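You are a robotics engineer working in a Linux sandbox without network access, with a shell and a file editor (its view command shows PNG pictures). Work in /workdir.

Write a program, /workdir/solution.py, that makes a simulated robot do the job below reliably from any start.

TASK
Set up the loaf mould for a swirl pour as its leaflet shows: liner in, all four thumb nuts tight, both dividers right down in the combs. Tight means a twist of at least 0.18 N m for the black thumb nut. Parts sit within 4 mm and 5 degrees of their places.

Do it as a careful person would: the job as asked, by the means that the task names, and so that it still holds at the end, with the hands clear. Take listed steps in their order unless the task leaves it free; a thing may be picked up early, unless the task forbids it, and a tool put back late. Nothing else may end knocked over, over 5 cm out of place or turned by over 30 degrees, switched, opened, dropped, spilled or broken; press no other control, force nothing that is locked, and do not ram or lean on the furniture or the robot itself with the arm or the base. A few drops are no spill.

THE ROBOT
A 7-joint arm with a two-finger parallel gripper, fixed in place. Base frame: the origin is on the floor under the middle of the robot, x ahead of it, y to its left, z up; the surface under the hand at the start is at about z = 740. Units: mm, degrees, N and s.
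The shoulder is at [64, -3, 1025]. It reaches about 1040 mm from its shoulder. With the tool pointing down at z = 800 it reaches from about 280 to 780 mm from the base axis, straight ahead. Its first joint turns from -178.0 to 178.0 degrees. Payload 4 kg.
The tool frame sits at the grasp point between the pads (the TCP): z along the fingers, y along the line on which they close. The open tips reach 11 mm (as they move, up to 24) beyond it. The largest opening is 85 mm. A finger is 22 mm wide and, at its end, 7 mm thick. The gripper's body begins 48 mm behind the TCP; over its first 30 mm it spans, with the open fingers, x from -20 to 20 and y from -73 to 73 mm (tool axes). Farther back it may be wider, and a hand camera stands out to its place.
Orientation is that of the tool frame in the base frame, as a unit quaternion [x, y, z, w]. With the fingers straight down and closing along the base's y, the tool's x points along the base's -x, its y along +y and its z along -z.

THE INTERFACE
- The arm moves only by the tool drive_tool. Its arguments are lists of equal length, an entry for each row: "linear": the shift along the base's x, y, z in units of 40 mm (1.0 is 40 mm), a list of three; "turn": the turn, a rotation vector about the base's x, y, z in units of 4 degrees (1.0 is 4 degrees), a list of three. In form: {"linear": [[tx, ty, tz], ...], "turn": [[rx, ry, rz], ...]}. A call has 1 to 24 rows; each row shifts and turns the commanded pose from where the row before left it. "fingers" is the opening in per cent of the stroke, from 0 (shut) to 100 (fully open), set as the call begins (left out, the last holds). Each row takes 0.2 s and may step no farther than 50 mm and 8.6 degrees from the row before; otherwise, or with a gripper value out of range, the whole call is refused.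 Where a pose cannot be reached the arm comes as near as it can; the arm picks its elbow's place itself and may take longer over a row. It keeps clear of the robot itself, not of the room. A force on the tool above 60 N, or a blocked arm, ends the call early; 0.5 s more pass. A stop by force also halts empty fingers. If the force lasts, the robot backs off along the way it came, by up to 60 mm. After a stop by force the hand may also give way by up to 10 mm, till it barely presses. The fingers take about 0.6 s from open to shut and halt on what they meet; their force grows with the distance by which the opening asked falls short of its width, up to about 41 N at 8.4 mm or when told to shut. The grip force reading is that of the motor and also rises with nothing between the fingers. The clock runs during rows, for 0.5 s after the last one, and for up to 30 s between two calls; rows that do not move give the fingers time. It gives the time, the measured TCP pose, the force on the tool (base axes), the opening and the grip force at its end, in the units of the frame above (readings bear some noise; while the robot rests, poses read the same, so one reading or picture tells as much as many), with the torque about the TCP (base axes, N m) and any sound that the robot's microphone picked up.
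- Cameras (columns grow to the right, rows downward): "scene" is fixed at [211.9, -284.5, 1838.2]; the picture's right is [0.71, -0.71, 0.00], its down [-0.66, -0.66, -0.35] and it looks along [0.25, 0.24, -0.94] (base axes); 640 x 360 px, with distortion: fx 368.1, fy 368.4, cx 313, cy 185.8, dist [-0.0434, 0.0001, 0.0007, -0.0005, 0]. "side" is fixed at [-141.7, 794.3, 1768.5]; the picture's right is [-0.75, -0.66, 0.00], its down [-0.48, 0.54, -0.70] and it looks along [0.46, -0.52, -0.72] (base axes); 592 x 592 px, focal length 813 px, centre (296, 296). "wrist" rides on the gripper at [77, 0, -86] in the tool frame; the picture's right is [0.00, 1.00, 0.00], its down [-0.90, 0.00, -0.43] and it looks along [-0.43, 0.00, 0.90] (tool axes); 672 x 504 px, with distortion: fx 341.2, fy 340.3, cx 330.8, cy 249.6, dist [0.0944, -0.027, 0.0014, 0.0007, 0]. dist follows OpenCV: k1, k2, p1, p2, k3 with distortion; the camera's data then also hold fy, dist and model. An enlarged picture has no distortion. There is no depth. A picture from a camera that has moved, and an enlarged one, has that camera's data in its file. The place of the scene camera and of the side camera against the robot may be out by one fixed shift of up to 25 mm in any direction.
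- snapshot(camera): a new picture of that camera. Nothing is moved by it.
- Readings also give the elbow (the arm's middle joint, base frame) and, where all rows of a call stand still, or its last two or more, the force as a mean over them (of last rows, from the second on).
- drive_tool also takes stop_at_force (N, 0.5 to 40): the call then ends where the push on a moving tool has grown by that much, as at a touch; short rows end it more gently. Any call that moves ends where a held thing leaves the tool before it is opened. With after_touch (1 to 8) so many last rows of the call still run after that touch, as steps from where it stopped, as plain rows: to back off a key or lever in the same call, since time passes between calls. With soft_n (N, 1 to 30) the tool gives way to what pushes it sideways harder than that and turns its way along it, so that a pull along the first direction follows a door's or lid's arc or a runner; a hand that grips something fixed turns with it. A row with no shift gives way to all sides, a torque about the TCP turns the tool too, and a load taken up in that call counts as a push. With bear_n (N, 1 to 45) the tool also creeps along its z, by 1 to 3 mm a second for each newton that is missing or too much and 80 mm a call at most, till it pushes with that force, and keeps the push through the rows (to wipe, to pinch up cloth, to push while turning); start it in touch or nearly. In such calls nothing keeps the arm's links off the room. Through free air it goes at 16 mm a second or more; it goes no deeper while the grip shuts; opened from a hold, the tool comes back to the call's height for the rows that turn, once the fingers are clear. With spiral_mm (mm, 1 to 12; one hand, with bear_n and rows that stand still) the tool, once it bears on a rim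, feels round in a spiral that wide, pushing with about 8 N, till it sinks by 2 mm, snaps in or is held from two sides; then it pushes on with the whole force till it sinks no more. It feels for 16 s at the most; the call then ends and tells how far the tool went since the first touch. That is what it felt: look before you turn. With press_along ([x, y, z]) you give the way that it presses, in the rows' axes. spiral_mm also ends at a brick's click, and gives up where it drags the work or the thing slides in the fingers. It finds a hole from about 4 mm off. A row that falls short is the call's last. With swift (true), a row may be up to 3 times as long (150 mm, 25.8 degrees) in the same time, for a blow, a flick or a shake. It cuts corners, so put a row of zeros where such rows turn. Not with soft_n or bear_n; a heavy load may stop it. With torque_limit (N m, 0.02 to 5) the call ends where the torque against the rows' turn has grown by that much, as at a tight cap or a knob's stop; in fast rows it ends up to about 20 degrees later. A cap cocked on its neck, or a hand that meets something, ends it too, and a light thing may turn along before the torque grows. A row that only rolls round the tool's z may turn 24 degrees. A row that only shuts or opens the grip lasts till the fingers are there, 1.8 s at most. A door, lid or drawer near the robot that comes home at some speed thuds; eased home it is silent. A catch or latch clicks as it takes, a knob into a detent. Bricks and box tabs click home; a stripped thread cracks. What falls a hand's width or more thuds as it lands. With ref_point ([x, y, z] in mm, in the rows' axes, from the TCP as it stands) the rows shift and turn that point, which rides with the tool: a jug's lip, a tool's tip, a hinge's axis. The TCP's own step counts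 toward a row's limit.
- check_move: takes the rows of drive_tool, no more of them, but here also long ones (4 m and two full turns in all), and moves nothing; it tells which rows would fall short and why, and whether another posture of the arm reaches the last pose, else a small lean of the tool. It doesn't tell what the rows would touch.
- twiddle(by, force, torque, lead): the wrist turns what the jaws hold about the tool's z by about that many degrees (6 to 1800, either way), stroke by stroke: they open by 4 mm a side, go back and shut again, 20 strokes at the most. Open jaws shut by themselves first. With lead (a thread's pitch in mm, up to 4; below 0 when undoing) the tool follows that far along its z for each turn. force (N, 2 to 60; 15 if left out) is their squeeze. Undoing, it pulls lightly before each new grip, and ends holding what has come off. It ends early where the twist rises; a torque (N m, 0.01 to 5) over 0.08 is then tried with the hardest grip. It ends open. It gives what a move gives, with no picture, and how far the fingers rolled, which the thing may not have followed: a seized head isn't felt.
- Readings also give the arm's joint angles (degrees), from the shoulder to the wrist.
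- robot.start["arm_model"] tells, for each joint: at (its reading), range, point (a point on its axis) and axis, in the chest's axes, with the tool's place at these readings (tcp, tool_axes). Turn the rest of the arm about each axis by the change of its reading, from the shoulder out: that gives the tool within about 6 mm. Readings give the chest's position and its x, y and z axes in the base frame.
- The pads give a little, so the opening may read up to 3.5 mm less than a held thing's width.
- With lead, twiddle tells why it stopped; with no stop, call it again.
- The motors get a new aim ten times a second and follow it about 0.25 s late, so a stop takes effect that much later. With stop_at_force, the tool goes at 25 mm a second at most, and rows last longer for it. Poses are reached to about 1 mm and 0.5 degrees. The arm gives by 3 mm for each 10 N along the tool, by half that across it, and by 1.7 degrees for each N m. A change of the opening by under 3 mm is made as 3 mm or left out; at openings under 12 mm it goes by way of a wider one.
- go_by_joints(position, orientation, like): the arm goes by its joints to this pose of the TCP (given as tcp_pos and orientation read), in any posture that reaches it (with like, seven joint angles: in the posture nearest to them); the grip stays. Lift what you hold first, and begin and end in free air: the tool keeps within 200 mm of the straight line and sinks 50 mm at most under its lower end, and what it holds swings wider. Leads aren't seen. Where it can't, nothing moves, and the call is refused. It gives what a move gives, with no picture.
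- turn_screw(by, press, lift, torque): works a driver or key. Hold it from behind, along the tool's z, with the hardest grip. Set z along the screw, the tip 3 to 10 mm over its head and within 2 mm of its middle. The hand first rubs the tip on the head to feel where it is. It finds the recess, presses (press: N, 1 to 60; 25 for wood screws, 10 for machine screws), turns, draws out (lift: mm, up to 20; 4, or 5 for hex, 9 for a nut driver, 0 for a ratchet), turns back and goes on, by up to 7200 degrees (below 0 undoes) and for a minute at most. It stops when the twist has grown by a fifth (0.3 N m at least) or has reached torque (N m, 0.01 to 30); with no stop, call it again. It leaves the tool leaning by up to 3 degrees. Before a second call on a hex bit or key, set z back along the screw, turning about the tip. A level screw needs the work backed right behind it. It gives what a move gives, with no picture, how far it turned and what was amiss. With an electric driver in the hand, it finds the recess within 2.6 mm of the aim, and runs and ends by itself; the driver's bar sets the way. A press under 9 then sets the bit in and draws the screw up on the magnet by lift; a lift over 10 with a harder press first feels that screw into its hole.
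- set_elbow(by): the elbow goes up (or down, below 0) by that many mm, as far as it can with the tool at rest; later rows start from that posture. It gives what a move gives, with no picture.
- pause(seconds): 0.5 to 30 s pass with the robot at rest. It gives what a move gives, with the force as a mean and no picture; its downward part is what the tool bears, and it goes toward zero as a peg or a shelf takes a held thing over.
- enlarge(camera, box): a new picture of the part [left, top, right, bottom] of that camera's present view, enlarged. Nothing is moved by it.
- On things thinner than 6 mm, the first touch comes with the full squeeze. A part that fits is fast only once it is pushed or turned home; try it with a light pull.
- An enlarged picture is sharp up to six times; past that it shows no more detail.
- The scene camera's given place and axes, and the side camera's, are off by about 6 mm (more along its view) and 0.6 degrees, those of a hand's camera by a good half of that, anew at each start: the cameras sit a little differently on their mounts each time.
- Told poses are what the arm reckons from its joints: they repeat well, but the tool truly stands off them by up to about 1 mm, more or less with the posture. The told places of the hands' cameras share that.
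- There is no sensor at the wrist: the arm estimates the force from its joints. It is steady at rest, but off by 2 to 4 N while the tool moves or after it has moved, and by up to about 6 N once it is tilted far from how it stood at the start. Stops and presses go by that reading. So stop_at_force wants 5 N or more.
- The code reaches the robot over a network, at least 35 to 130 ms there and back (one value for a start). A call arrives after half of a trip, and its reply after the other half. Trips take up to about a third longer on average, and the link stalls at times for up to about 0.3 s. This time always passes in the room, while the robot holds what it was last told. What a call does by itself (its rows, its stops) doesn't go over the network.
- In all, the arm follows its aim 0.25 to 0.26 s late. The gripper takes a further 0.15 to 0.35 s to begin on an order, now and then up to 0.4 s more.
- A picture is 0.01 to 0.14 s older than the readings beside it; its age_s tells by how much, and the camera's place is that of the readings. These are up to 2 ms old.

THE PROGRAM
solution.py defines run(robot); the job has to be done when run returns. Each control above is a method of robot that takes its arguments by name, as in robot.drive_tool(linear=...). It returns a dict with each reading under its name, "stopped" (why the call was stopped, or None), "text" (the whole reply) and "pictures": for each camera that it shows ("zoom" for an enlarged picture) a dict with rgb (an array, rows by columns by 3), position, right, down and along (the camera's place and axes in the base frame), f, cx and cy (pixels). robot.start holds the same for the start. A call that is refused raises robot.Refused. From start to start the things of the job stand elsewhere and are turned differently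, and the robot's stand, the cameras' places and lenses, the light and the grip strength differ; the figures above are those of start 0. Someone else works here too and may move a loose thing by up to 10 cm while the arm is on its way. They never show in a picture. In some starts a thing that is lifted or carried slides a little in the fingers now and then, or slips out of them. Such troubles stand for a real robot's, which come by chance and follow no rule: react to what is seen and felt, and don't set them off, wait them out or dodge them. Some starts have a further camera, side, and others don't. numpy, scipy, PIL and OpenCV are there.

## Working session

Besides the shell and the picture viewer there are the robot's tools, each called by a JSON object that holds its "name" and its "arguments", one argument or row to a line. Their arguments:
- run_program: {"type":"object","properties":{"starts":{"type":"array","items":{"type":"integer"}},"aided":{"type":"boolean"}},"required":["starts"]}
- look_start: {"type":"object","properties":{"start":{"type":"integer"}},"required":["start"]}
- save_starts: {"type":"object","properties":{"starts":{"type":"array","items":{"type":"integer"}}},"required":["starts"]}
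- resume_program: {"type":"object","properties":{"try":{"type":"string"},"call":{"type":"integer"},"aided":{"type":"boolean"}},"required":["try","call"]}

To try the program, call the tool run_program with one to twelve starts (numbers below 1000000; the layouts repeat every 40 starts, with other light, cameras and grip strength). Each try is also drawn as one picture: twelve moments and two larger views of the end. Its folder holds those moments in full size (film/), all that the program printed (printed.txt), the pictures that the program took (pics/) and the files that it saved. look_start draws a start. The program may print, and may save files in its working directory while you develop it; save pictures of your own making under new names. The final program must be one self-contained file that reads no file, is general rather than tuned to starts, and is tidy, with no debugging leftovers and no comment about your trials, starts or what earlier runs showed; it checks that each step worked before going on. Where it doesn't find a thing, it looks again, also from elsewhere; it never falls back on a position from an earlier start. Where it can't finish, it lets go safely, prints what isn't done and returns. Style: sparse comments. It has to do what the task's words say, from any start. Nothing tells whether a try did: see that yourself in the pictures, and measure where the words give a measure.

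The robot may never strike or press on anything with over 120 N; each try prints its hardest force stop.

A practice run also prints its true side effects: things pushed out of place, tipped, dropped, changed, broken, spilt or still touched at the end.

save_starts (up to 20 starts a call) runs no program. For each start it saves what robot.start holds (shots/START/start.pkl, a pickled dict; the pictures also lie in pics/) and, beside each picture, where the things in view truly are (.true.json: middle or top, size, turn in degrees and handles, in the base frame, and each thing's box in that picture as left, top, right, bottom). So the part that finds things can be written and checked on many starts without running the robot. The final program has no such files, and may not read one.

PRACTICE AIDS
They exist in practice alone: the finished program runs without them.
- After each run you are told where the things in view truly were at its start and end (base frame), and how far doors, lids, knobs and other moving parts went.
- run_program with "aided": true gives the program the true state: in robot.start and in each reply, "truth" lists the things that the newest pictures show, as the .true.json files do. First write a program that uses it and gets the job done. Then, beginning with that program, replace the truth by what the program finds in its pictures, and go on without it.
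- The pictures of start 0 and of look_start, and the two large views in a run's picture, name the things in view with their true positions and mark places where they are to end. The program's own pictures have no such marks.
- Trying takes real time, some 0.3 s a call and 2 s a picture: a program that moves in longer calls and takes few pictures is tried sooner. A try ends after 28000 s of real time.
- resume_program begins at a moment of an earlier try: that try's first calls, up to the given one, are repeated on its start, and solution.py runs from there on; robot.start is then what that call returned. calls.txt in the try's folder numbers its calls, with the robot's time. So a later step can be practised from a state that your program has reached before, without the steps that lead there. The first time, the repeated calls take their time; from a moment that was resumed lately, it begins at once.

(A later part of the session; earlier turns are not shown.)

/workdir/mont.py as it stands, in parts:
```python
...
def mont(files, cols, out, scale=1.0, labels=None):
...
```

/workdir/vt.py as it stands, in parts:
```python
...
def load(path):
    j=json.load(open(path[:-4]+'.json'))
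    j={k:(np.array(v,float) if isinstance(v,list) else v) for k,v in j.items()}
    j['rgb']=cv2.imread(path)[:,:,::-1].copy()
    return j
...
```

```bash
cd /workdir && cat src/e_job.py
```

```text
# ---------------------------------------------------------------- the job

CLEAR_Z = 885.0
SAME = np.eye(4)
LEFT, MIDDLE, RIGHT = 260, -60, -390


class Way:
    """How a kind of part is taken and set in."""

    def __init__(self, side, point, width, depth, opening, entry, slab=False, pitches=(0,), turns=(0, 180), rest=0):
        self.rest = rest
        self.side, self.point, self.width, self.depth, self.opening = side, point, width, depth, opening
        self.entry, self.slab, self.pitches, self.turns = entry, slab, pitches, turns

    def grasps(self):
        for pitch in self.pitches:
            lean = np.radians(abs(pitch))
            height = tip_reach(self.width) * np.cos(lean) + 11 * np.sin(lean) - self.depth
            for flip in (0, 180):
                yield shift(0, self.point[1], 0) @ rz(flip) @ pointing_down((self.point[0], 0, height), 0, pitch)


WAYS = {LONG: Way(LEFT, (45, 0), 12, 20, 24, 8, slab=True, turns=(0,)),
        SHORT: Way(LEFT, (0, 0), 12, 20, 24, 69, slab=True),
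        LINER: Way(RIGHT, (30, 33.9), 9.2, 11, 24, 69, rest=9),
        COMB: Way(RIGHT, (0, -14.5), 51, 11, 66, 28, pitches=(0, -10, 10, -20, 20, -30, 30), turns=(0,)),
        DIVIDER: Way(LEFT, (45, 0), 3, 15, 16, 80, slab=True)}


class Job:
    def __init__(self, robot):
        self.robot, self.arm = robot, Arm(robot)
        self.base, self.placed = None, []
        self.held, self.grip = None, SAME

    def mould(self):
        return [(BASE, SAME)] + self.placed

    def solids(self):
        return [(self.base @ rel, shape.boxes, 0.0) for shape, rel in self.mould()]

    def travel(self, T):
        arm = self.arm
        z = CLEAR_Z + (self.held.size[2] if self.held else 25)
        up, over = [arm.drawn_in(at(P, (*P[:2, 3], max(P[2, 3], z)))) for P in (arm.pose, T)]
        if self.held:
            arm.go(up, over, T)
        else:
            if norm((up - arm.pose)[:3, 3]) > 5:
                arm.go(up)
            arm.swing(over)
            if norm((T - arm.pose)[:3, 3]) > 3:
                arm.go(T)

    def survey(self):
        arm = self.arm
        arm.go(at(arm.pose, (*arm.pose[:2, 3], 1100)))
        self.travel(pointing_down((440, MIDDLE, 1150), 0, 25.5))
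        views = [arm.look()]
        _, base = search(BASE, views, TABLE_Z + 20, (500, -60), 250, np.arange(0, 180, 1.5), 1)[0]
        base = Fit([(BASE, SAME)], base, views, (5, 5, 5, .3, .3, 2)).T
        for y, z, yaw, pitch in ((70, 190, 90, 0), (0, 150, 90, 30), (110, 200, 0, 0), (-110, 200, 0, 0),
                                 (0, 150, -90, 30), (-70, 190, -90, 0)):
            self.travel(arm.drawn_in(pointing_down(base[:3, 3] + (0, y, z), yaw, pitch)))
            views.append(arm.look())
        arm.mend, self.base, quality = calibrate(views, base)
        self.top = self.base[2, 3]
        log('cal', p6(arm.mend), pz(self.base), quality)

    def overlook(self, y):
        views = []
        for x, aside in ((390, -30), (550, 30)):
            self.travel(self.arm.drawn_in(pointing_down((x, y + aside, 1090), 0, 22)))
            views.append(self.arm.look())
        return views

    def find(self, shape):
        way = WAYS[shape]
        for y in (way.side, MIDDLE):
            views = self.overlook(y)
            found = []
            yaws = np.arange(0, 360 / len(way.turns), 1.5)
            for score, T in search(shape, views, TABLE_Z + BOARD + shape.size[2], (520, y), 290, yaws, 5):
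                fit = Fit([(shape, SAME)], T, views, (3, 3, .7, .3, .3, 1.5), self.solids())
                log('  cand', shape.name, f'{score:.2f}', pf(fit))
                if fit.share > 0.7 and score > 0.25 and (abs(apply(inv(self.base), T[:3, 3])[:2]) > (165, 75)).any():
                    found.append((score * fit.share ** 3, fit.T))
            if found:
                return max(found, key=lambda f: f[0])[1]
        raise Trouble(f'no {shape.name} in sight')

    def plan(self, shape, T, place):
        arm, way = self.arm, WAYS[shape]
        options = []
        for grasp in way.grasps():
            for turn in way.turns:
                poses = [T @ grasp, self.base @ place @ rz(turn) @ grasp]
                if all(arm.reaches(P) and arm.reaches(shift(0, 0, 40) @ P) for P in poses):
                    cost = sum(abs(arm.posture(P)[6]) for P in poses) + 30 * tilt_of(grasp @ rx(180))
                    options.append((cost, grasp, rz(turn)))
        if not options:
            raise Trouble(f'the {shape.name} is out of reach')
        return min(options, key=lambda o: o[0])[1:]

    def fetch(self, shape, place):
        arm, way = self.arm, WAYS[shape]
        for _ in range(4):
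            T = self.find(shape)
            grasp, turn = self.plan(shape, T, place)
            self.travel(arm.drawn_in(shift(0, 0, 70) @ T @ grasp))
            fit = Fit([(shape, SAME)], T, [arm.look()], (3, 3, .3, .2, .2, 1), self.solids(), (10, 4, 2, 1.5))
            log('hover', shape.name, pf(fit)); draw(fit, f'f{_N[0]}')
            if fit.share < 0.5:
                continue
            T = fit.T
            arm.go(shift(0, 0, way.depth + 10) @ T @ grasp, fingers=way.opening / 0.85)
            arm.go(T @ grasp, stop_at_force=10)
            if not arm.stopped:
                arm.open_to(0)
                if abs(arm.gap - way.width) < 2.5:
                    self.held, self.grip = shape, inv(grasp)
                    arm.go(shift(0, 0, 30) @ arm.pose, step=10)
                    return turn
                arm.open_to(way.opening)
            arm.go(shift(0, 0, 50) @ arm.pose, fingers=way.opening / 0.85)
        raise Trouble(f'could not take the {shape.name}')

    def size_up(self):
        """Looks at the held part and the mould; gives the part's pose in the mould."""
        view, shape, way = self.arm.look(), self.held, WAYS[self.held]
        seen = shape.with_foot() if way.slab else shape
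        part = Fit([(seen, SAME)], view.hand @ self.grip, [view], (1, .3, .5, .1 if way.slab else 1, .7, .3), widths=(2.5, 2, 1.5))
        self.grip = inv(view.hand) @ part.T
        mould = Fit(self.mould(), level(self.base, self.top), [view], (3, 3, .3, .05, .05, 1), [(part.T, seen.boxes, 1)])
        self.base = mould.T
        log('size', shape.name, 'grip', p6(rx(180) @ self.grip), f'{part.share:.2f}/{part.by_edge:.2f}/{part.seen}', 'base', pf(mould))
        draw(part, f'h{_N[0]}'); draw(mould, f'm{_N[0]}')
        return inv(self.base) @ part.T

    def above(self, place, height):
        return self.base @ shift(0, 0, height) @ place @ inv(self.grip)

    def height(self, place):
        return (inv(self.base) @ self.arm.pose @ self.grip)[2, 3] - place[2, 3]

    def set_in(self, place):
        arm, way = self.arm, WAYS[self.held]
        self.travel(self.above(place, way.entry + 35))
        for _ in range(5):
            self.size_up()
            arm.go(self.above(place, way.entry + 6), step=15)
            log('REL', p6(inv(place) @ self.size_up()))
            arm.go(self.above(place, way.entry + 4))
            arm.go(self.above(place, way.rest or -2), stop_at_force=8, step=4)
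            log('height', self.height(place))
            if self.height(place) > way.entry - 3:
                arm.rows([arm.pose] * 3, bear_n=12, spiral_mm=3)
                log('height spiral', self.height(place))
            if way.rest + 2 < self.height(place) < way.entry - 3:
                arm.rows([arm.pose] * 20, bear_n=18)
                log('height push', self.height(place))
            if self.height(place) < way.rest + 2:
                return
            arm.go(shift(0, 0, way.entry + 20 - self.height(place)) @ arm.pose, step=15)
        raise Trouble(f'the {self.held.name} does not go in')

    def let_go(self, place):
        arm, shape = self.arm, self.held
        arm.open_to(WAYS[shape].opening)
        self.held = None
        arm.go(shift(0, 0, 30) @ arm.pose, step=15)
        arm.go(arm.drawn_in(shift(0, 0, 60) @ arm.pose), fingers=100)
        view = arm.look()
        self.base = Fit(self.mould(), level(self.base, self.top), [view], (3, 3, .3, .05, .05, 1), [(self.base @ place, shape.boxes, 1)]).T
        fit = Fit([(shape, SAME)], self.base @ place, [view], (1.5, 1.5, .5, .2, .2, .5), self.solids())
        log('placed', shape.name, p6(inv(self.base @ place) @ fit.T), pf(fit)); draw(fit, f'p{_N[0]}')
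        self.placed.append((shape, level(inv(self.base) @ fit.T, place[2, 3])))

    def fit_part(self, shape, place):
        place = place @ self.fetch(shape, place)
        save(self, f'held{len(self.placed)}')
        self.set_in(place)
        self.let_go(place)
        save(self, f'done{len(self.placed)}')

    def spanning(self, shape, local, near, z):
        """The level place whose x runs between the two points of the placed shapes that lie nearest to `near`."""
        points = np.concatenate([apply(rel, local) for s, rel in self.placed if s is shape])
        a, b = (points[norm(points[:, :2] - n).argmin()] for n in near)
        return shift(*(a + b)[:2] / 2, z) @ rz(np.degrees(np.arctan2(*(b - a)[1::-1])))

    def steps(self):
        for side in (-1, 1):
            yield LONG, shift(0, side * WALL_Y, WALL_TOP) @ rz(90 + 90 * side)
        for end in (-1, 1):
            yield SHORT, self.spanning(LONG, [(-DADO_X, 2, 0), (DADO_X, 2, 0)],
                                       [(end * DADO_X, -WALL_Y), (end * DADO_X, WALL_Y)], WALL_TOP)
        yield LINER, shift(0, 0, LINER.size[2])
        for end in (-1, 1):
            yield COMB, shift(end * ROD_X, 0, WALL_TOP + 14) @ rz(-90 * end)
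        for side in (-1, 1):
            yield DIVIDER, self.spanning(COMB, [(-10, -28, 0), (10, -28, 0)],
                                         [(-107, 10 * side), (107, 10 * side)], 103)
```

```bash
cd /workdir && cat dev.py mk.sh lg.sh ld.py tru.py mont.py e8.py e9.py e10.py
```

```text
import pickle, time, os, sys
np.set_printoptions(precision=2,suppress=True,linewidth=200)
_L=open('log.txt','w'); _T0=time.time(); _N=[0]; _V=[]
def log(*a):
    print(f'{time.time()-_T0:5.0f} #{_N[0]}',*a,file=_L); _L.flush()
def pz(T): return f'[{T[0,3]:.2f} {T[1,3]:.2f} {T[2,3]:.2f} y{yaw_of(T):.2f} t{tilt_of(T):.2f}]'
def p6(T): return f'{T[:3,3]}{turn_of(T)}'
class Spy:
    def __init__(s,r): s._r=r; s.start=r.start; s.Refused=r.Refused; s.truth=r.start.get('truth'); s.quiet=False
    def __getattr__(s,n):
        f=getattr(s._r,n)
        def g(**kw):
            r=f(**kw); _N[0]+=1
            if 'truth' in r: s.truth=r['truth']
            if 'tcp_pos' in r and n not in('snapshot','enlarge'):
                k={a:b for a,b in kw.items() if a not in('linear','turn','position','orientation','like')}
                d=np.sum(kw['linear'],0)*40 if 'linear' in kw else ''
                extra=[l for l in r['text'].split('\n') if not l.startswith(('t:','tcp_pos','orientation','wrist_force','moment','finger_gap','grip_force','joint','elbow','chest'))]
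                extra=[l for l in extra if not l.startswith('mean force')]
                if n!='pause' or extra: log('   .',n[:5],len(kw.get('linear',[])),d,k,'t',r['t'],'p',*r['tcp_pos'],'F',*r['wrist_force'],'M',*r['moment'],'g',r['finger_gap'],r['grip_force'],'j',*np.round(r['joint angles']).astype(int),*[e[:60] for e in extra])
            return r
        return g
_look=Arm.look
def look(s,box=None):
    v=_look(s,box); v.n=_N[0]
    pickle.dump({k:x for k,x in v.__dict__.items() if k!='rgb'},open(f'view{v.n:04d}.pkl','wb'))
    return v
Arm.look=look
SH={s.name:s for s in (BASE,LONG,SHORT,LINER,COMB,DIVIDER,NUT)}
def save(j,tag):
    st=dict(mend=j.arm.mend,bias=j.arm.bias,base=j.base,top=j.top,placed=[(s.name,T) for s,T in j.placed],held=j.held and j.held.name,grip=j.grip,n=_N[0])
    pickle.dump(st,open(f'st_{tag}.pkl','wb')); log('SAVE',tag,_N[0])
def restore(j,f):
    st=pickle.load(open(f,'rb')); j.arm.mend,j.arm.bias,j.base,j.grip=st['mend'],st['bias'],st['base'],st['grip']
    j.top=st.get('top',760.); j.placed=[(SH[n],T) for n,T in st['placed']]; j.held=SH.get(st['held']); _N[0]=st['n']; j.arm.take(j.arm.reply)
def draw(fit,name,scale=2):
    ims={}
    for view,pts,pix,nor in fit.marks:
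        im=ims.setdefault(id(view),cv2.resize(view.rgb[...,::-1],None,fx=scale,fy=scale,interpolation=cv2.INTER_CUBIC))
        q=view.project(apply(fit.T,pts)); r=((q-pix)*nor).sum(1)
        for a,e in zip(q,r): cv2.circle(im,tuple(np.rint(((a+.5)*scale-.5)*16).astype(int).tolist()),24,(0,255,0) if abs(e)<.8 else (0,0,255),-1,cv2.LINE_AA,4)
    for k,im in enumerate(ims.values()): cv2.imwrite(f'{name}_{k}.jpg',im)
def pf(f): return f'{pz(f.T)} sh{f.share:.2f}/{f.by_edge:.2f}/{f.seen} sg{f.sigma}'
#!/bin/bash
cd /workdir; cat src/[a-z]_*.py dev.py "$@" > solution.py; python3 -m py_compile solution.py
#!/bin/bash
# lg.sh run [pattern-to-drop]
f=$(ls -d /workdir/runs/$1*/ | head -1)log.txt
grep -v "${2:-   \. }" $f | sed 's/^ *[0-9]* //; s/ sg\[[^]]*\]//' | cut -c1-${3:-230}
import pickle,glob,time
for f in sorted(glob.glob('/workdir/src/[a-z]_*.py')): exec(compile(open(f).read(),f,'exec'))
np.set_printoptions(precision=2,suppress=True,linewidth=200)
from mont import mont
def pz(T): return f'[{T[0,3]:.2f} {T[1,3]:.2f} {T[2,3]:.2f} y{yaw_of(T):.2f} t{tilt_of(T):.2f}]'
def logviews(s):
    log,T=pickle.load(open(f'/workdir/runs/005_start{s}/log.pkl','rb'))
    x=pickle.load(open(f'/workdir/v/cal{s}.pkl','rb'))
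    return {t:View(p,85,frame(x[6:9],x[9:12])) for t,st,p in log},T
import json
def truth(s):
    T={}
    for c in ['scene','wrist','side']:
        try: t=json.load(open(f'/workdir/shots/{s}/pics/000_{c}.true.json'))['things']
        except: continue
        for x in t:
            k=(x['name'],tuple(x['centre']))
            if k not in T: T[k]=x
    return list(T.values())
import sys, cv2, numpy as np
def mont(files, cols, out, scale=1.0, labels=None):
    ims=[cv2.imread(f) if isinstance(f,str) else f for f in files]
    h=max(i.shape[0] for i in ims); w=max(i.shape[1] for i in ims)
    rows=(len(ims)+cols-1)//cols
    M=np.zeros((rows*h,cols*w,3),np.uint8)
    for k,i in enumerate(ims):
        i=i.copy()
        if labels: cv2.putText(i,str(labels[k]),(5,20),0,0.6,(0,255,0),2)
        M[k//cols*h:k//cols*h+i.shape[0],k%cols*w:k%cols*w+i.shape[1]]=i
    if scale!=1: M=cv2.resize(M,None,fx=scale,fy=scale,interpolation=cv2.INTER_AREA if scale<1 else cv2.INTER_CUBIC)
    cv2.imwrite(out,M)
if __name__=='__main__':
    mont(sys.argv[4:],int(sys.argv[2]),sys.argv[1],float(sys.argv[3]),[f.split('/')[-1][:-4] for f in sys.argv[4:]])
def run(robot):
    robot=Spy(robot); j=Job(robot); a=j.arm
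    if os.path.exists('/workdir/resume.pkl'): restore(j,'/workdir/resume.pkl')
    else: j.survey(); save(j,'done0')
    try:
        for k,(shape,place) in enumerate(j.steps()):
            if k>=len(j.placed): j.fit_part(shape,place)
    except Trouble as e: log('TROUBLE',e); print(e)
def run(robot):
    robot=Spy(robot); j=Job(robot); a=j.arm; restore(j,'/workdir/runs/019_start0/st_done7.pkl')
    def zoom(p,t,r=45):
        v=a.look(); c=v.project(np.array(p,float)); v=a.look([c[0]-r*4/3,c[1]-r,c[0]+r*4/3,c[1]+r]); cv2.imwrite(t+'.jpg',v.rgb[...,::-1]); pickle.dump(v.__dict__,open(t+'.pkl','wb')); return v
    n=np.array([499,-483,752.])
    j.travel(pointing_down(n+(-32,0,40),0,25.5)); zoom(n,'a')
    j.travel(pointing_down(n+(-10,0,40),0,-10)); zoom(n,'b')
    n=np.array([417,-447,766.])
    j.travel(pointing_down(n+(0,0,60),0,0)); v=zoom(n,'c')
    c=search(NUT,[a.look()],766,n,10,np.arange(0,30,3),1,cell=.7)[0][1]
    f=Fit([(NUT,SAME)],c,[a.look()],(3,3,.2,.1,.1,10)); log(pf(f)); n=f.T[:3,3]
    G=pointing_down((0,0,tip_reach(27)-10),0)
    a.go(shift(*n)@shift(0,0,20)@G,fingers=50); a.go(shift(*n)@G,stop_at_force=8); a.open_to(0)
    j.held=NUT; a.go(shift(0,0,30)@a.pose); zoom(apply(a.pose,(0,0,18)),'d',55)
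    R=j.base@shift(ROD_X,-ROD_Y,ROD_TOP+15); R=at(SAME,R[:3,3])
    j.travel(shift(0,0,25)@R@G); v=a.look()
    f=Fit(j.mould(),j.base,[v],(3,3,.3,.05,.05,1)); log(pf(f)); j.base=f.T;  R=at(SAME,apply(j.base,(ROD_X,-ROD_Y,ROD_TOP+15)))
    a.go(shift(0,0,5)@R@G); zoom(apply(a.pose,(0,0,24)),'e',55); log(R[:3,3],(R@G)[:3,3]); save(j,'nut')
    a.go(shift(0,0,-8)@R@G,stop_at_force=6,step=3); zoom(apply(a.pose,(0,0,24)),'f',55)
    a.rows([a.pose]*5,bear_n=6); zoom(apply(a.pose,(0,0,24)),'g',55)
    for k in range(2):
        r=robot.twiddle(by=720,force=15,torque=.3,lead=1.0); a.take(r); log(r['text']); zoom(apply(a.pose,(0,0,24)),'hi'[k],55)
def run(robot):
    robot=Spy(robot); j=Job(robot); a=j.arm; D={}
    T=list(robot.truth)
    j.survey(); D['base']=j.base; D['over']=[v.__dict__ for v in j.overlook(RIGHT)]; D['near']=[]
    T+=list(robot.truth); N={tuple(t['centre']):t for t in T if 'nut' in t['name']}; D['truth']=list(N.values()); D['all']=T
    for n in N:
        n=np.array(n); az=np.degrees(np.arctan2(n[1],n[0]-60))
        j.travel(a.drawn_in(pointing_down(n+(0,0,85),az,15)))
        v=a.look(); c=v.project(n); r=55; z=a.look([c[0]-r*4/3,c[1]-r,c[0]+r*4/3,c[1]+r]); D['near'].append((v.__dict__,z.__dict__))
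    pickle.dump(D,open('nuts.pkl','wb'))
```

```bash
cd /workdir && cat > t2.py <<'E'
exec(open('ld.py').read())
ims=[];ov=[]
for s in (21,16,29,27):
    D=pickle.load(open(f'runs/021_start{s}/nuts.pkl','rb'))
    print(s)
    for t in D['truth']: print('  ',t)
    for v,z in D['near']: ims.append(z['rgb'][...,::-1]); 
    ov+= [v['rgb'][...,::-1] for v in D['over']]
print(ims[0].shape)
mont(ims,4,'v/nz.png',0.55); mont(ov,2,'v/no.png',0.9)
E
python3 t2.py
```

```text
21
   {'name': 'black thumb nut', 'centre': [383.0, -513.0, 747.0], 'size': [28.0, 28.0, 15.0], 'yaw': 29.0, 'tilt': 180, 'foot_top_z': [740.0, 755.0]}
   {'name': 'black thumb nut', 'centre': [443.0, -477.0, 758.0], 'size': [28.0, 28.0, 15.0], 'yaw': -158.0, 'tilt': 0, 'foot_top_z': [751.0, 766.0]}
   {'name': 'black thumb nut', 'centre': [509.0, -437.0, 758.0], 'size': [28.0, 28.0, 15.0], 'yaw': -87.0, 'tilt': 0, 'foot_top_z': [751.0, 766.0]}
   {'name': 'black thumb nut', 'centre': [591.0, -493.0, 753.0], 'size': [28.0, 28.0, 15.0], 'yaw': 1.0, 'tilt': 90, 'foot_top_z': [735.0, 771.0]}
16
   {'name': 'black thumb nut', 'centre': [347.0, -597.0, 753.0], 'size': [28.0, 28.0, 15.0], 'yaw': -1.0, 'tilt': 90, 'foot_top_z': [735.0, 771.0]}
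   {'name': 'black thumb nut', 'centre': [422.0, -577.0, 758.0], 'size': [28.0, 28.0, 15.0], 'yaw': -49.0, 'tilt': 0, 'foot_top_z': [751.0, 766.0]}
   {'name': 'black thumb nut', 'centre': [518.0, -585.0, 750.0], 'size': [28.0, 28.0, 15.0], 'yaw': 66.0, 'tilt': 25, 'foot_top_z': [735.0, 764.0]}
   {'name': 'black thumb nut', 'centre': [565.0, -582.0, 750.0], 'size': [28.0, 28.0, 15.0], 'yaw': -8.0, 'tilt': 24, 'foot_top_z': [736.0, 763.0]}
29
   {'name': 'black thumb nut', 'centre': [402.0, -517.0, 758.0], 'size': [28.0, 28.0, 15.0], 'yaw': -71.0, 'tilt': 0, 'foot_top_z': [751.0, 766.0]}
   {'name': 'black thumb nut', 'centre': [551.0, -535.0, 752.0], 'size': [28.0, 28.0, 15.0], 'yaw': 53.0, 'tilt': 52, 'foot_top_z': [733.0, 771.0]}
   {'name': 'black thumb nut', 'centre': [609.0, -507.0, 758.0], 'size': [28.0, 28.0, 15.0], 'yaw': -174.0, 'tilt': 0, 'foot_top_z': [751.0, 766.0]}
   {'name': 'black thumb nut', 'centre': [686.0, -503.0, 758.0], 'size': [28.0, 28.0, 15.0], 'yaw': 143.0, 'tilt': 0, 'foot_top_z': [751.0, 766.0]}
27
   {'name': 'black thumb nut', 'centre': [439.0, -513.0, 758.0], 'size': [28.0, 28.0, 15.0], 'yaw': -10.0, 'tilt': 0, 'foot_top_z': [751.0, 766.0]}
   {'name': 'black thumb nut', 'centre': [521.0, -499.0, 758.0], 'size': [28.0, 28.0, 15.0], 'yaw': 3.0, 'tilt': 0, 'foot_top_z': [751.0, 766.0]}
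   {'name': 'black thumb nut', 'centre': [607.0, -521.0, 758.0], 'size': [28.0, 28.0, 15.0], 'yaw': -140.0, 'tilt': 0, 'foot_top_z': [751.0, 766.0]}
   {'name': 'black thumb nut', 'centre': [696.0, -509.0, 758.0], 'size': [28.0, 28.0, 15.0], 'yaw': -111.0, 'tilt': 0, 'foot_top_z': [751.0, 766.0]}
(506, 672, 3)
```

View /workdir/v/nz.png

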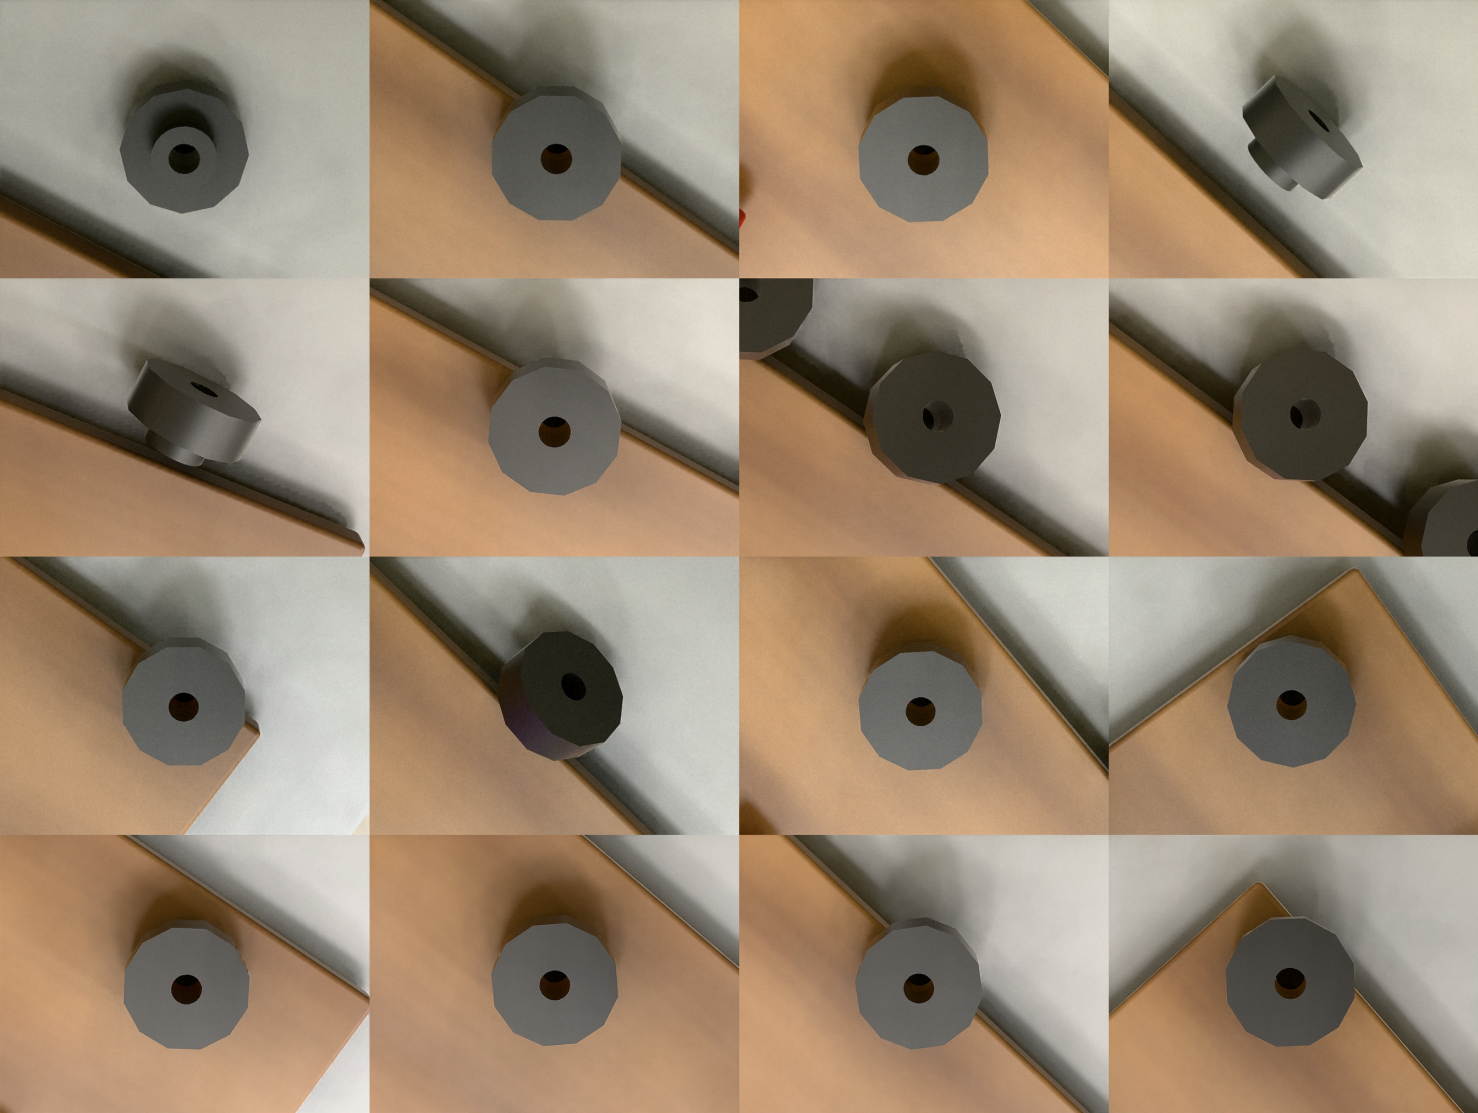

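View /workdir/v/no.png

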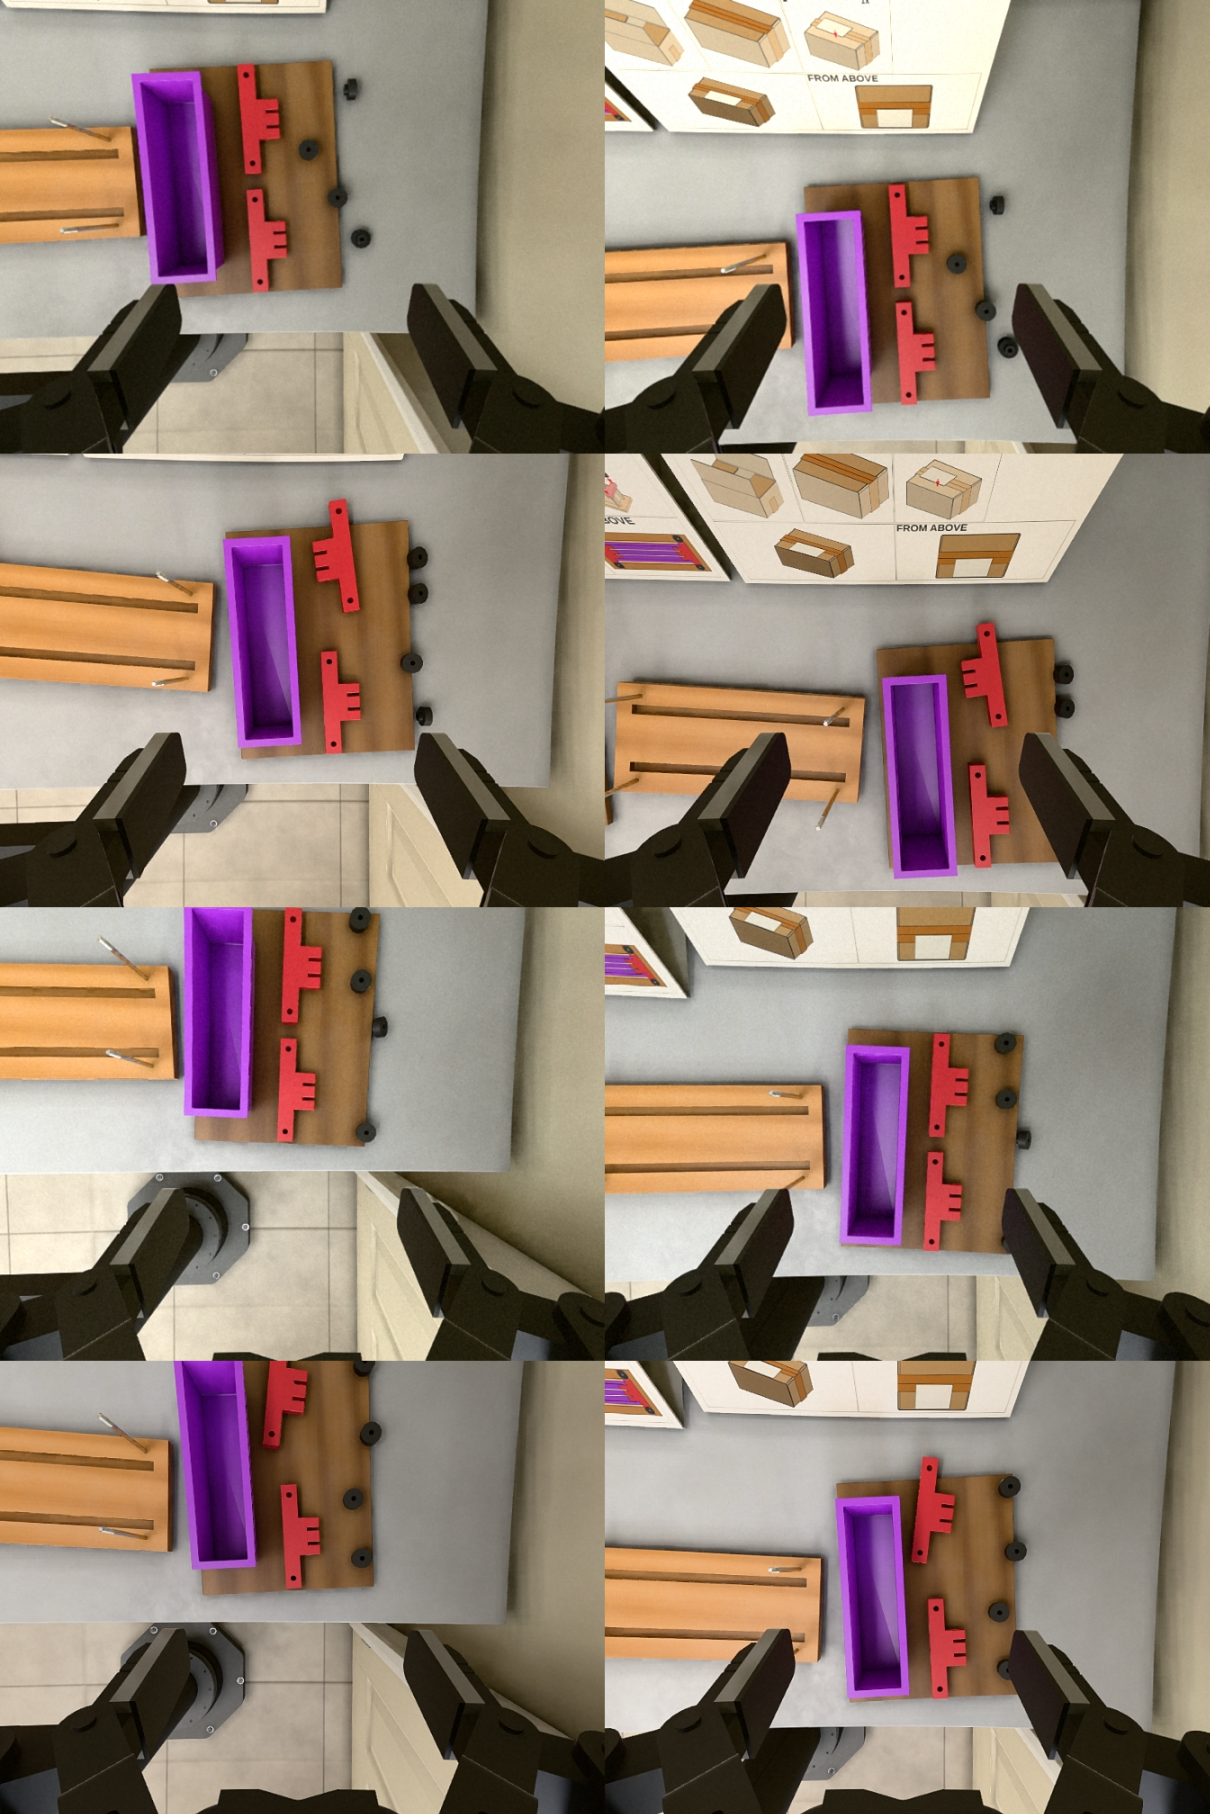

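```bash
cd /workdir && cat > t2.py <<'E'
exec(open('ld.py').read())
D=pickle.load(open(f'runs/021_start21/nuts.pkl','rb'))
for v,z in D['near'][:2]:
    print(v['told'],z['told'],v['f'],z['f'],v['centre'],z['centre'],z['dist'],sep='\n')
for t in D['all']:
    if 'nut' not in t['name']: print(t)
E
python3 t2.py | cut -c1-220 | awk '!s[$0]++'; python3 mont.py v/a.png 3 0.7 runs/020_start0/[a-i].jpg
```

```text
[[  -0.85   -0.52   -0.1   411.1 ]
 [  -0.53    0.83    0.15 -557.3 ]
 [   0.      0.18   -0.98  935.2 ]
 [   0.      0.      0.      1.  ]]
[341.2 340.3]
[1566.7 1566.7]
[330.3 249.1]
[350.4 109. ]
[0. 0. 0. 0. 0.]
[[  -0.78   -0.61   -0.11  474.6 ]
 [  -0.62    0.77    0.14 -517.5 ]
 [  -0.      0.18   -0.98  946.3 ]
[346.1 109. ]
{'name': 'grooved mould base', 'centre': [457.0, -34.0, 798.0], 'size': [330.0, 150.0, 117.0], 'yaw': -87.0, 'tilt': 0, 'foot_top_z': [740.0, 857.0]}
{'name': 'purple mould liner', 'centre': [461.0, -278.0, 787.0], 'size': [77.0, 245.0, 73.0], 'yaw': -87.0, 'tilt': 0, 'foot_top_z': [751.0, 824.0]}
{'name': 'long mould wall', 'centre': [515.0, 402.0, 789.0], 'size': [290.0, 12.0, 77.0], 'yaw': -7.0, 'tilt': 0, 'foot_top_z': [751.0, 828.0]}
{'name': 'short mould wall', 'centre': [427.0, 218.0, 785.0], 'size': [12.0, 74.0, 69.0], 'yaw': -97.0, 'tilt': 0, 'foot_top_z': [751.0, 820.0]}
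{'name': 'red comb clamp', 'centre': [384.0, -379.0, 758.0], 'size': [51.0, 144.0, 14.0], 'yaw': -87.0, 'tilt': 0, 'foot_top_z': [751.0, 765.0]}
{'name': 'swirl divider', 'centre': [503.0, 307.0, 801.0], 'size': [223.0, 3.0, 100.0], 'yaw': -7.0, 'tilt': 2, 'foot_top_z': [751.0, 851.0]}
{'name': 'long mould wall', 'centre': [509.0, 352.0, 789.0], 'size': [290.0, 12.0, 77.0], 'yaw': -7.0, 'tilt': 0, 'foot_top_z': [751.0, 828.0]}
{'name': 'short mould wall', 'centre': [556.0, 203.0, 785.0], 'size': [12.0, 74.0, 69.0], 'yaw': -97.0, 'tilt': 0, 'foot_top_z': [751.0, 820.0]}
{'name': 'red comb clamp', 'centre': [549.0, -371.0, 758.0], 'size': [51.0, 144.0, 14.0], 'yaw': -87.0, 'tilt': 0, 'foot_top_z': [751.0, 765.0]}
{'name': 'swirl divider', 'centre': [498.0, 262.0, 801.0], 'size': [223.0, 3.0, 100.0], 'yaw': -7.0, 'tilt': 2, 'foot_top_z': [751.0, 851.0]}
{'name': 'slotted parts board', 'centre': [503.0, 305.0, 753.0], 'size': [250.0, 320.0, 27.0], 'yaw': -97.0, 'tilt': 0, 'foot_top_z': [740.0, 767.0]}
{'name': 'loaf mould leaflet', 'centre': [791.0, 190.0, 873.0], 'size': [420.0, 193.0, 265.0], 'yaw': -90.0, 'tilt': 0, 'foot_top_z': [740.0, 1005.0]}
{'name': 'fittings board', 'centre': [465.0, -353.0, 745.0], 'size': [250.0, 320.0, 11.0], 'yaw': -87.0, 'tilt': 0, 'foot_top_z': [740.0, 751.0]}
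{'name': 'carton leaflet', 'centre': [791.0, -250.0, 873.0], 'size': [420.0, 193.0, 265.0], 'yaw': -90.0, 'tilt': 0, 'foot_top_z': [740.0, 1005.0]}
```

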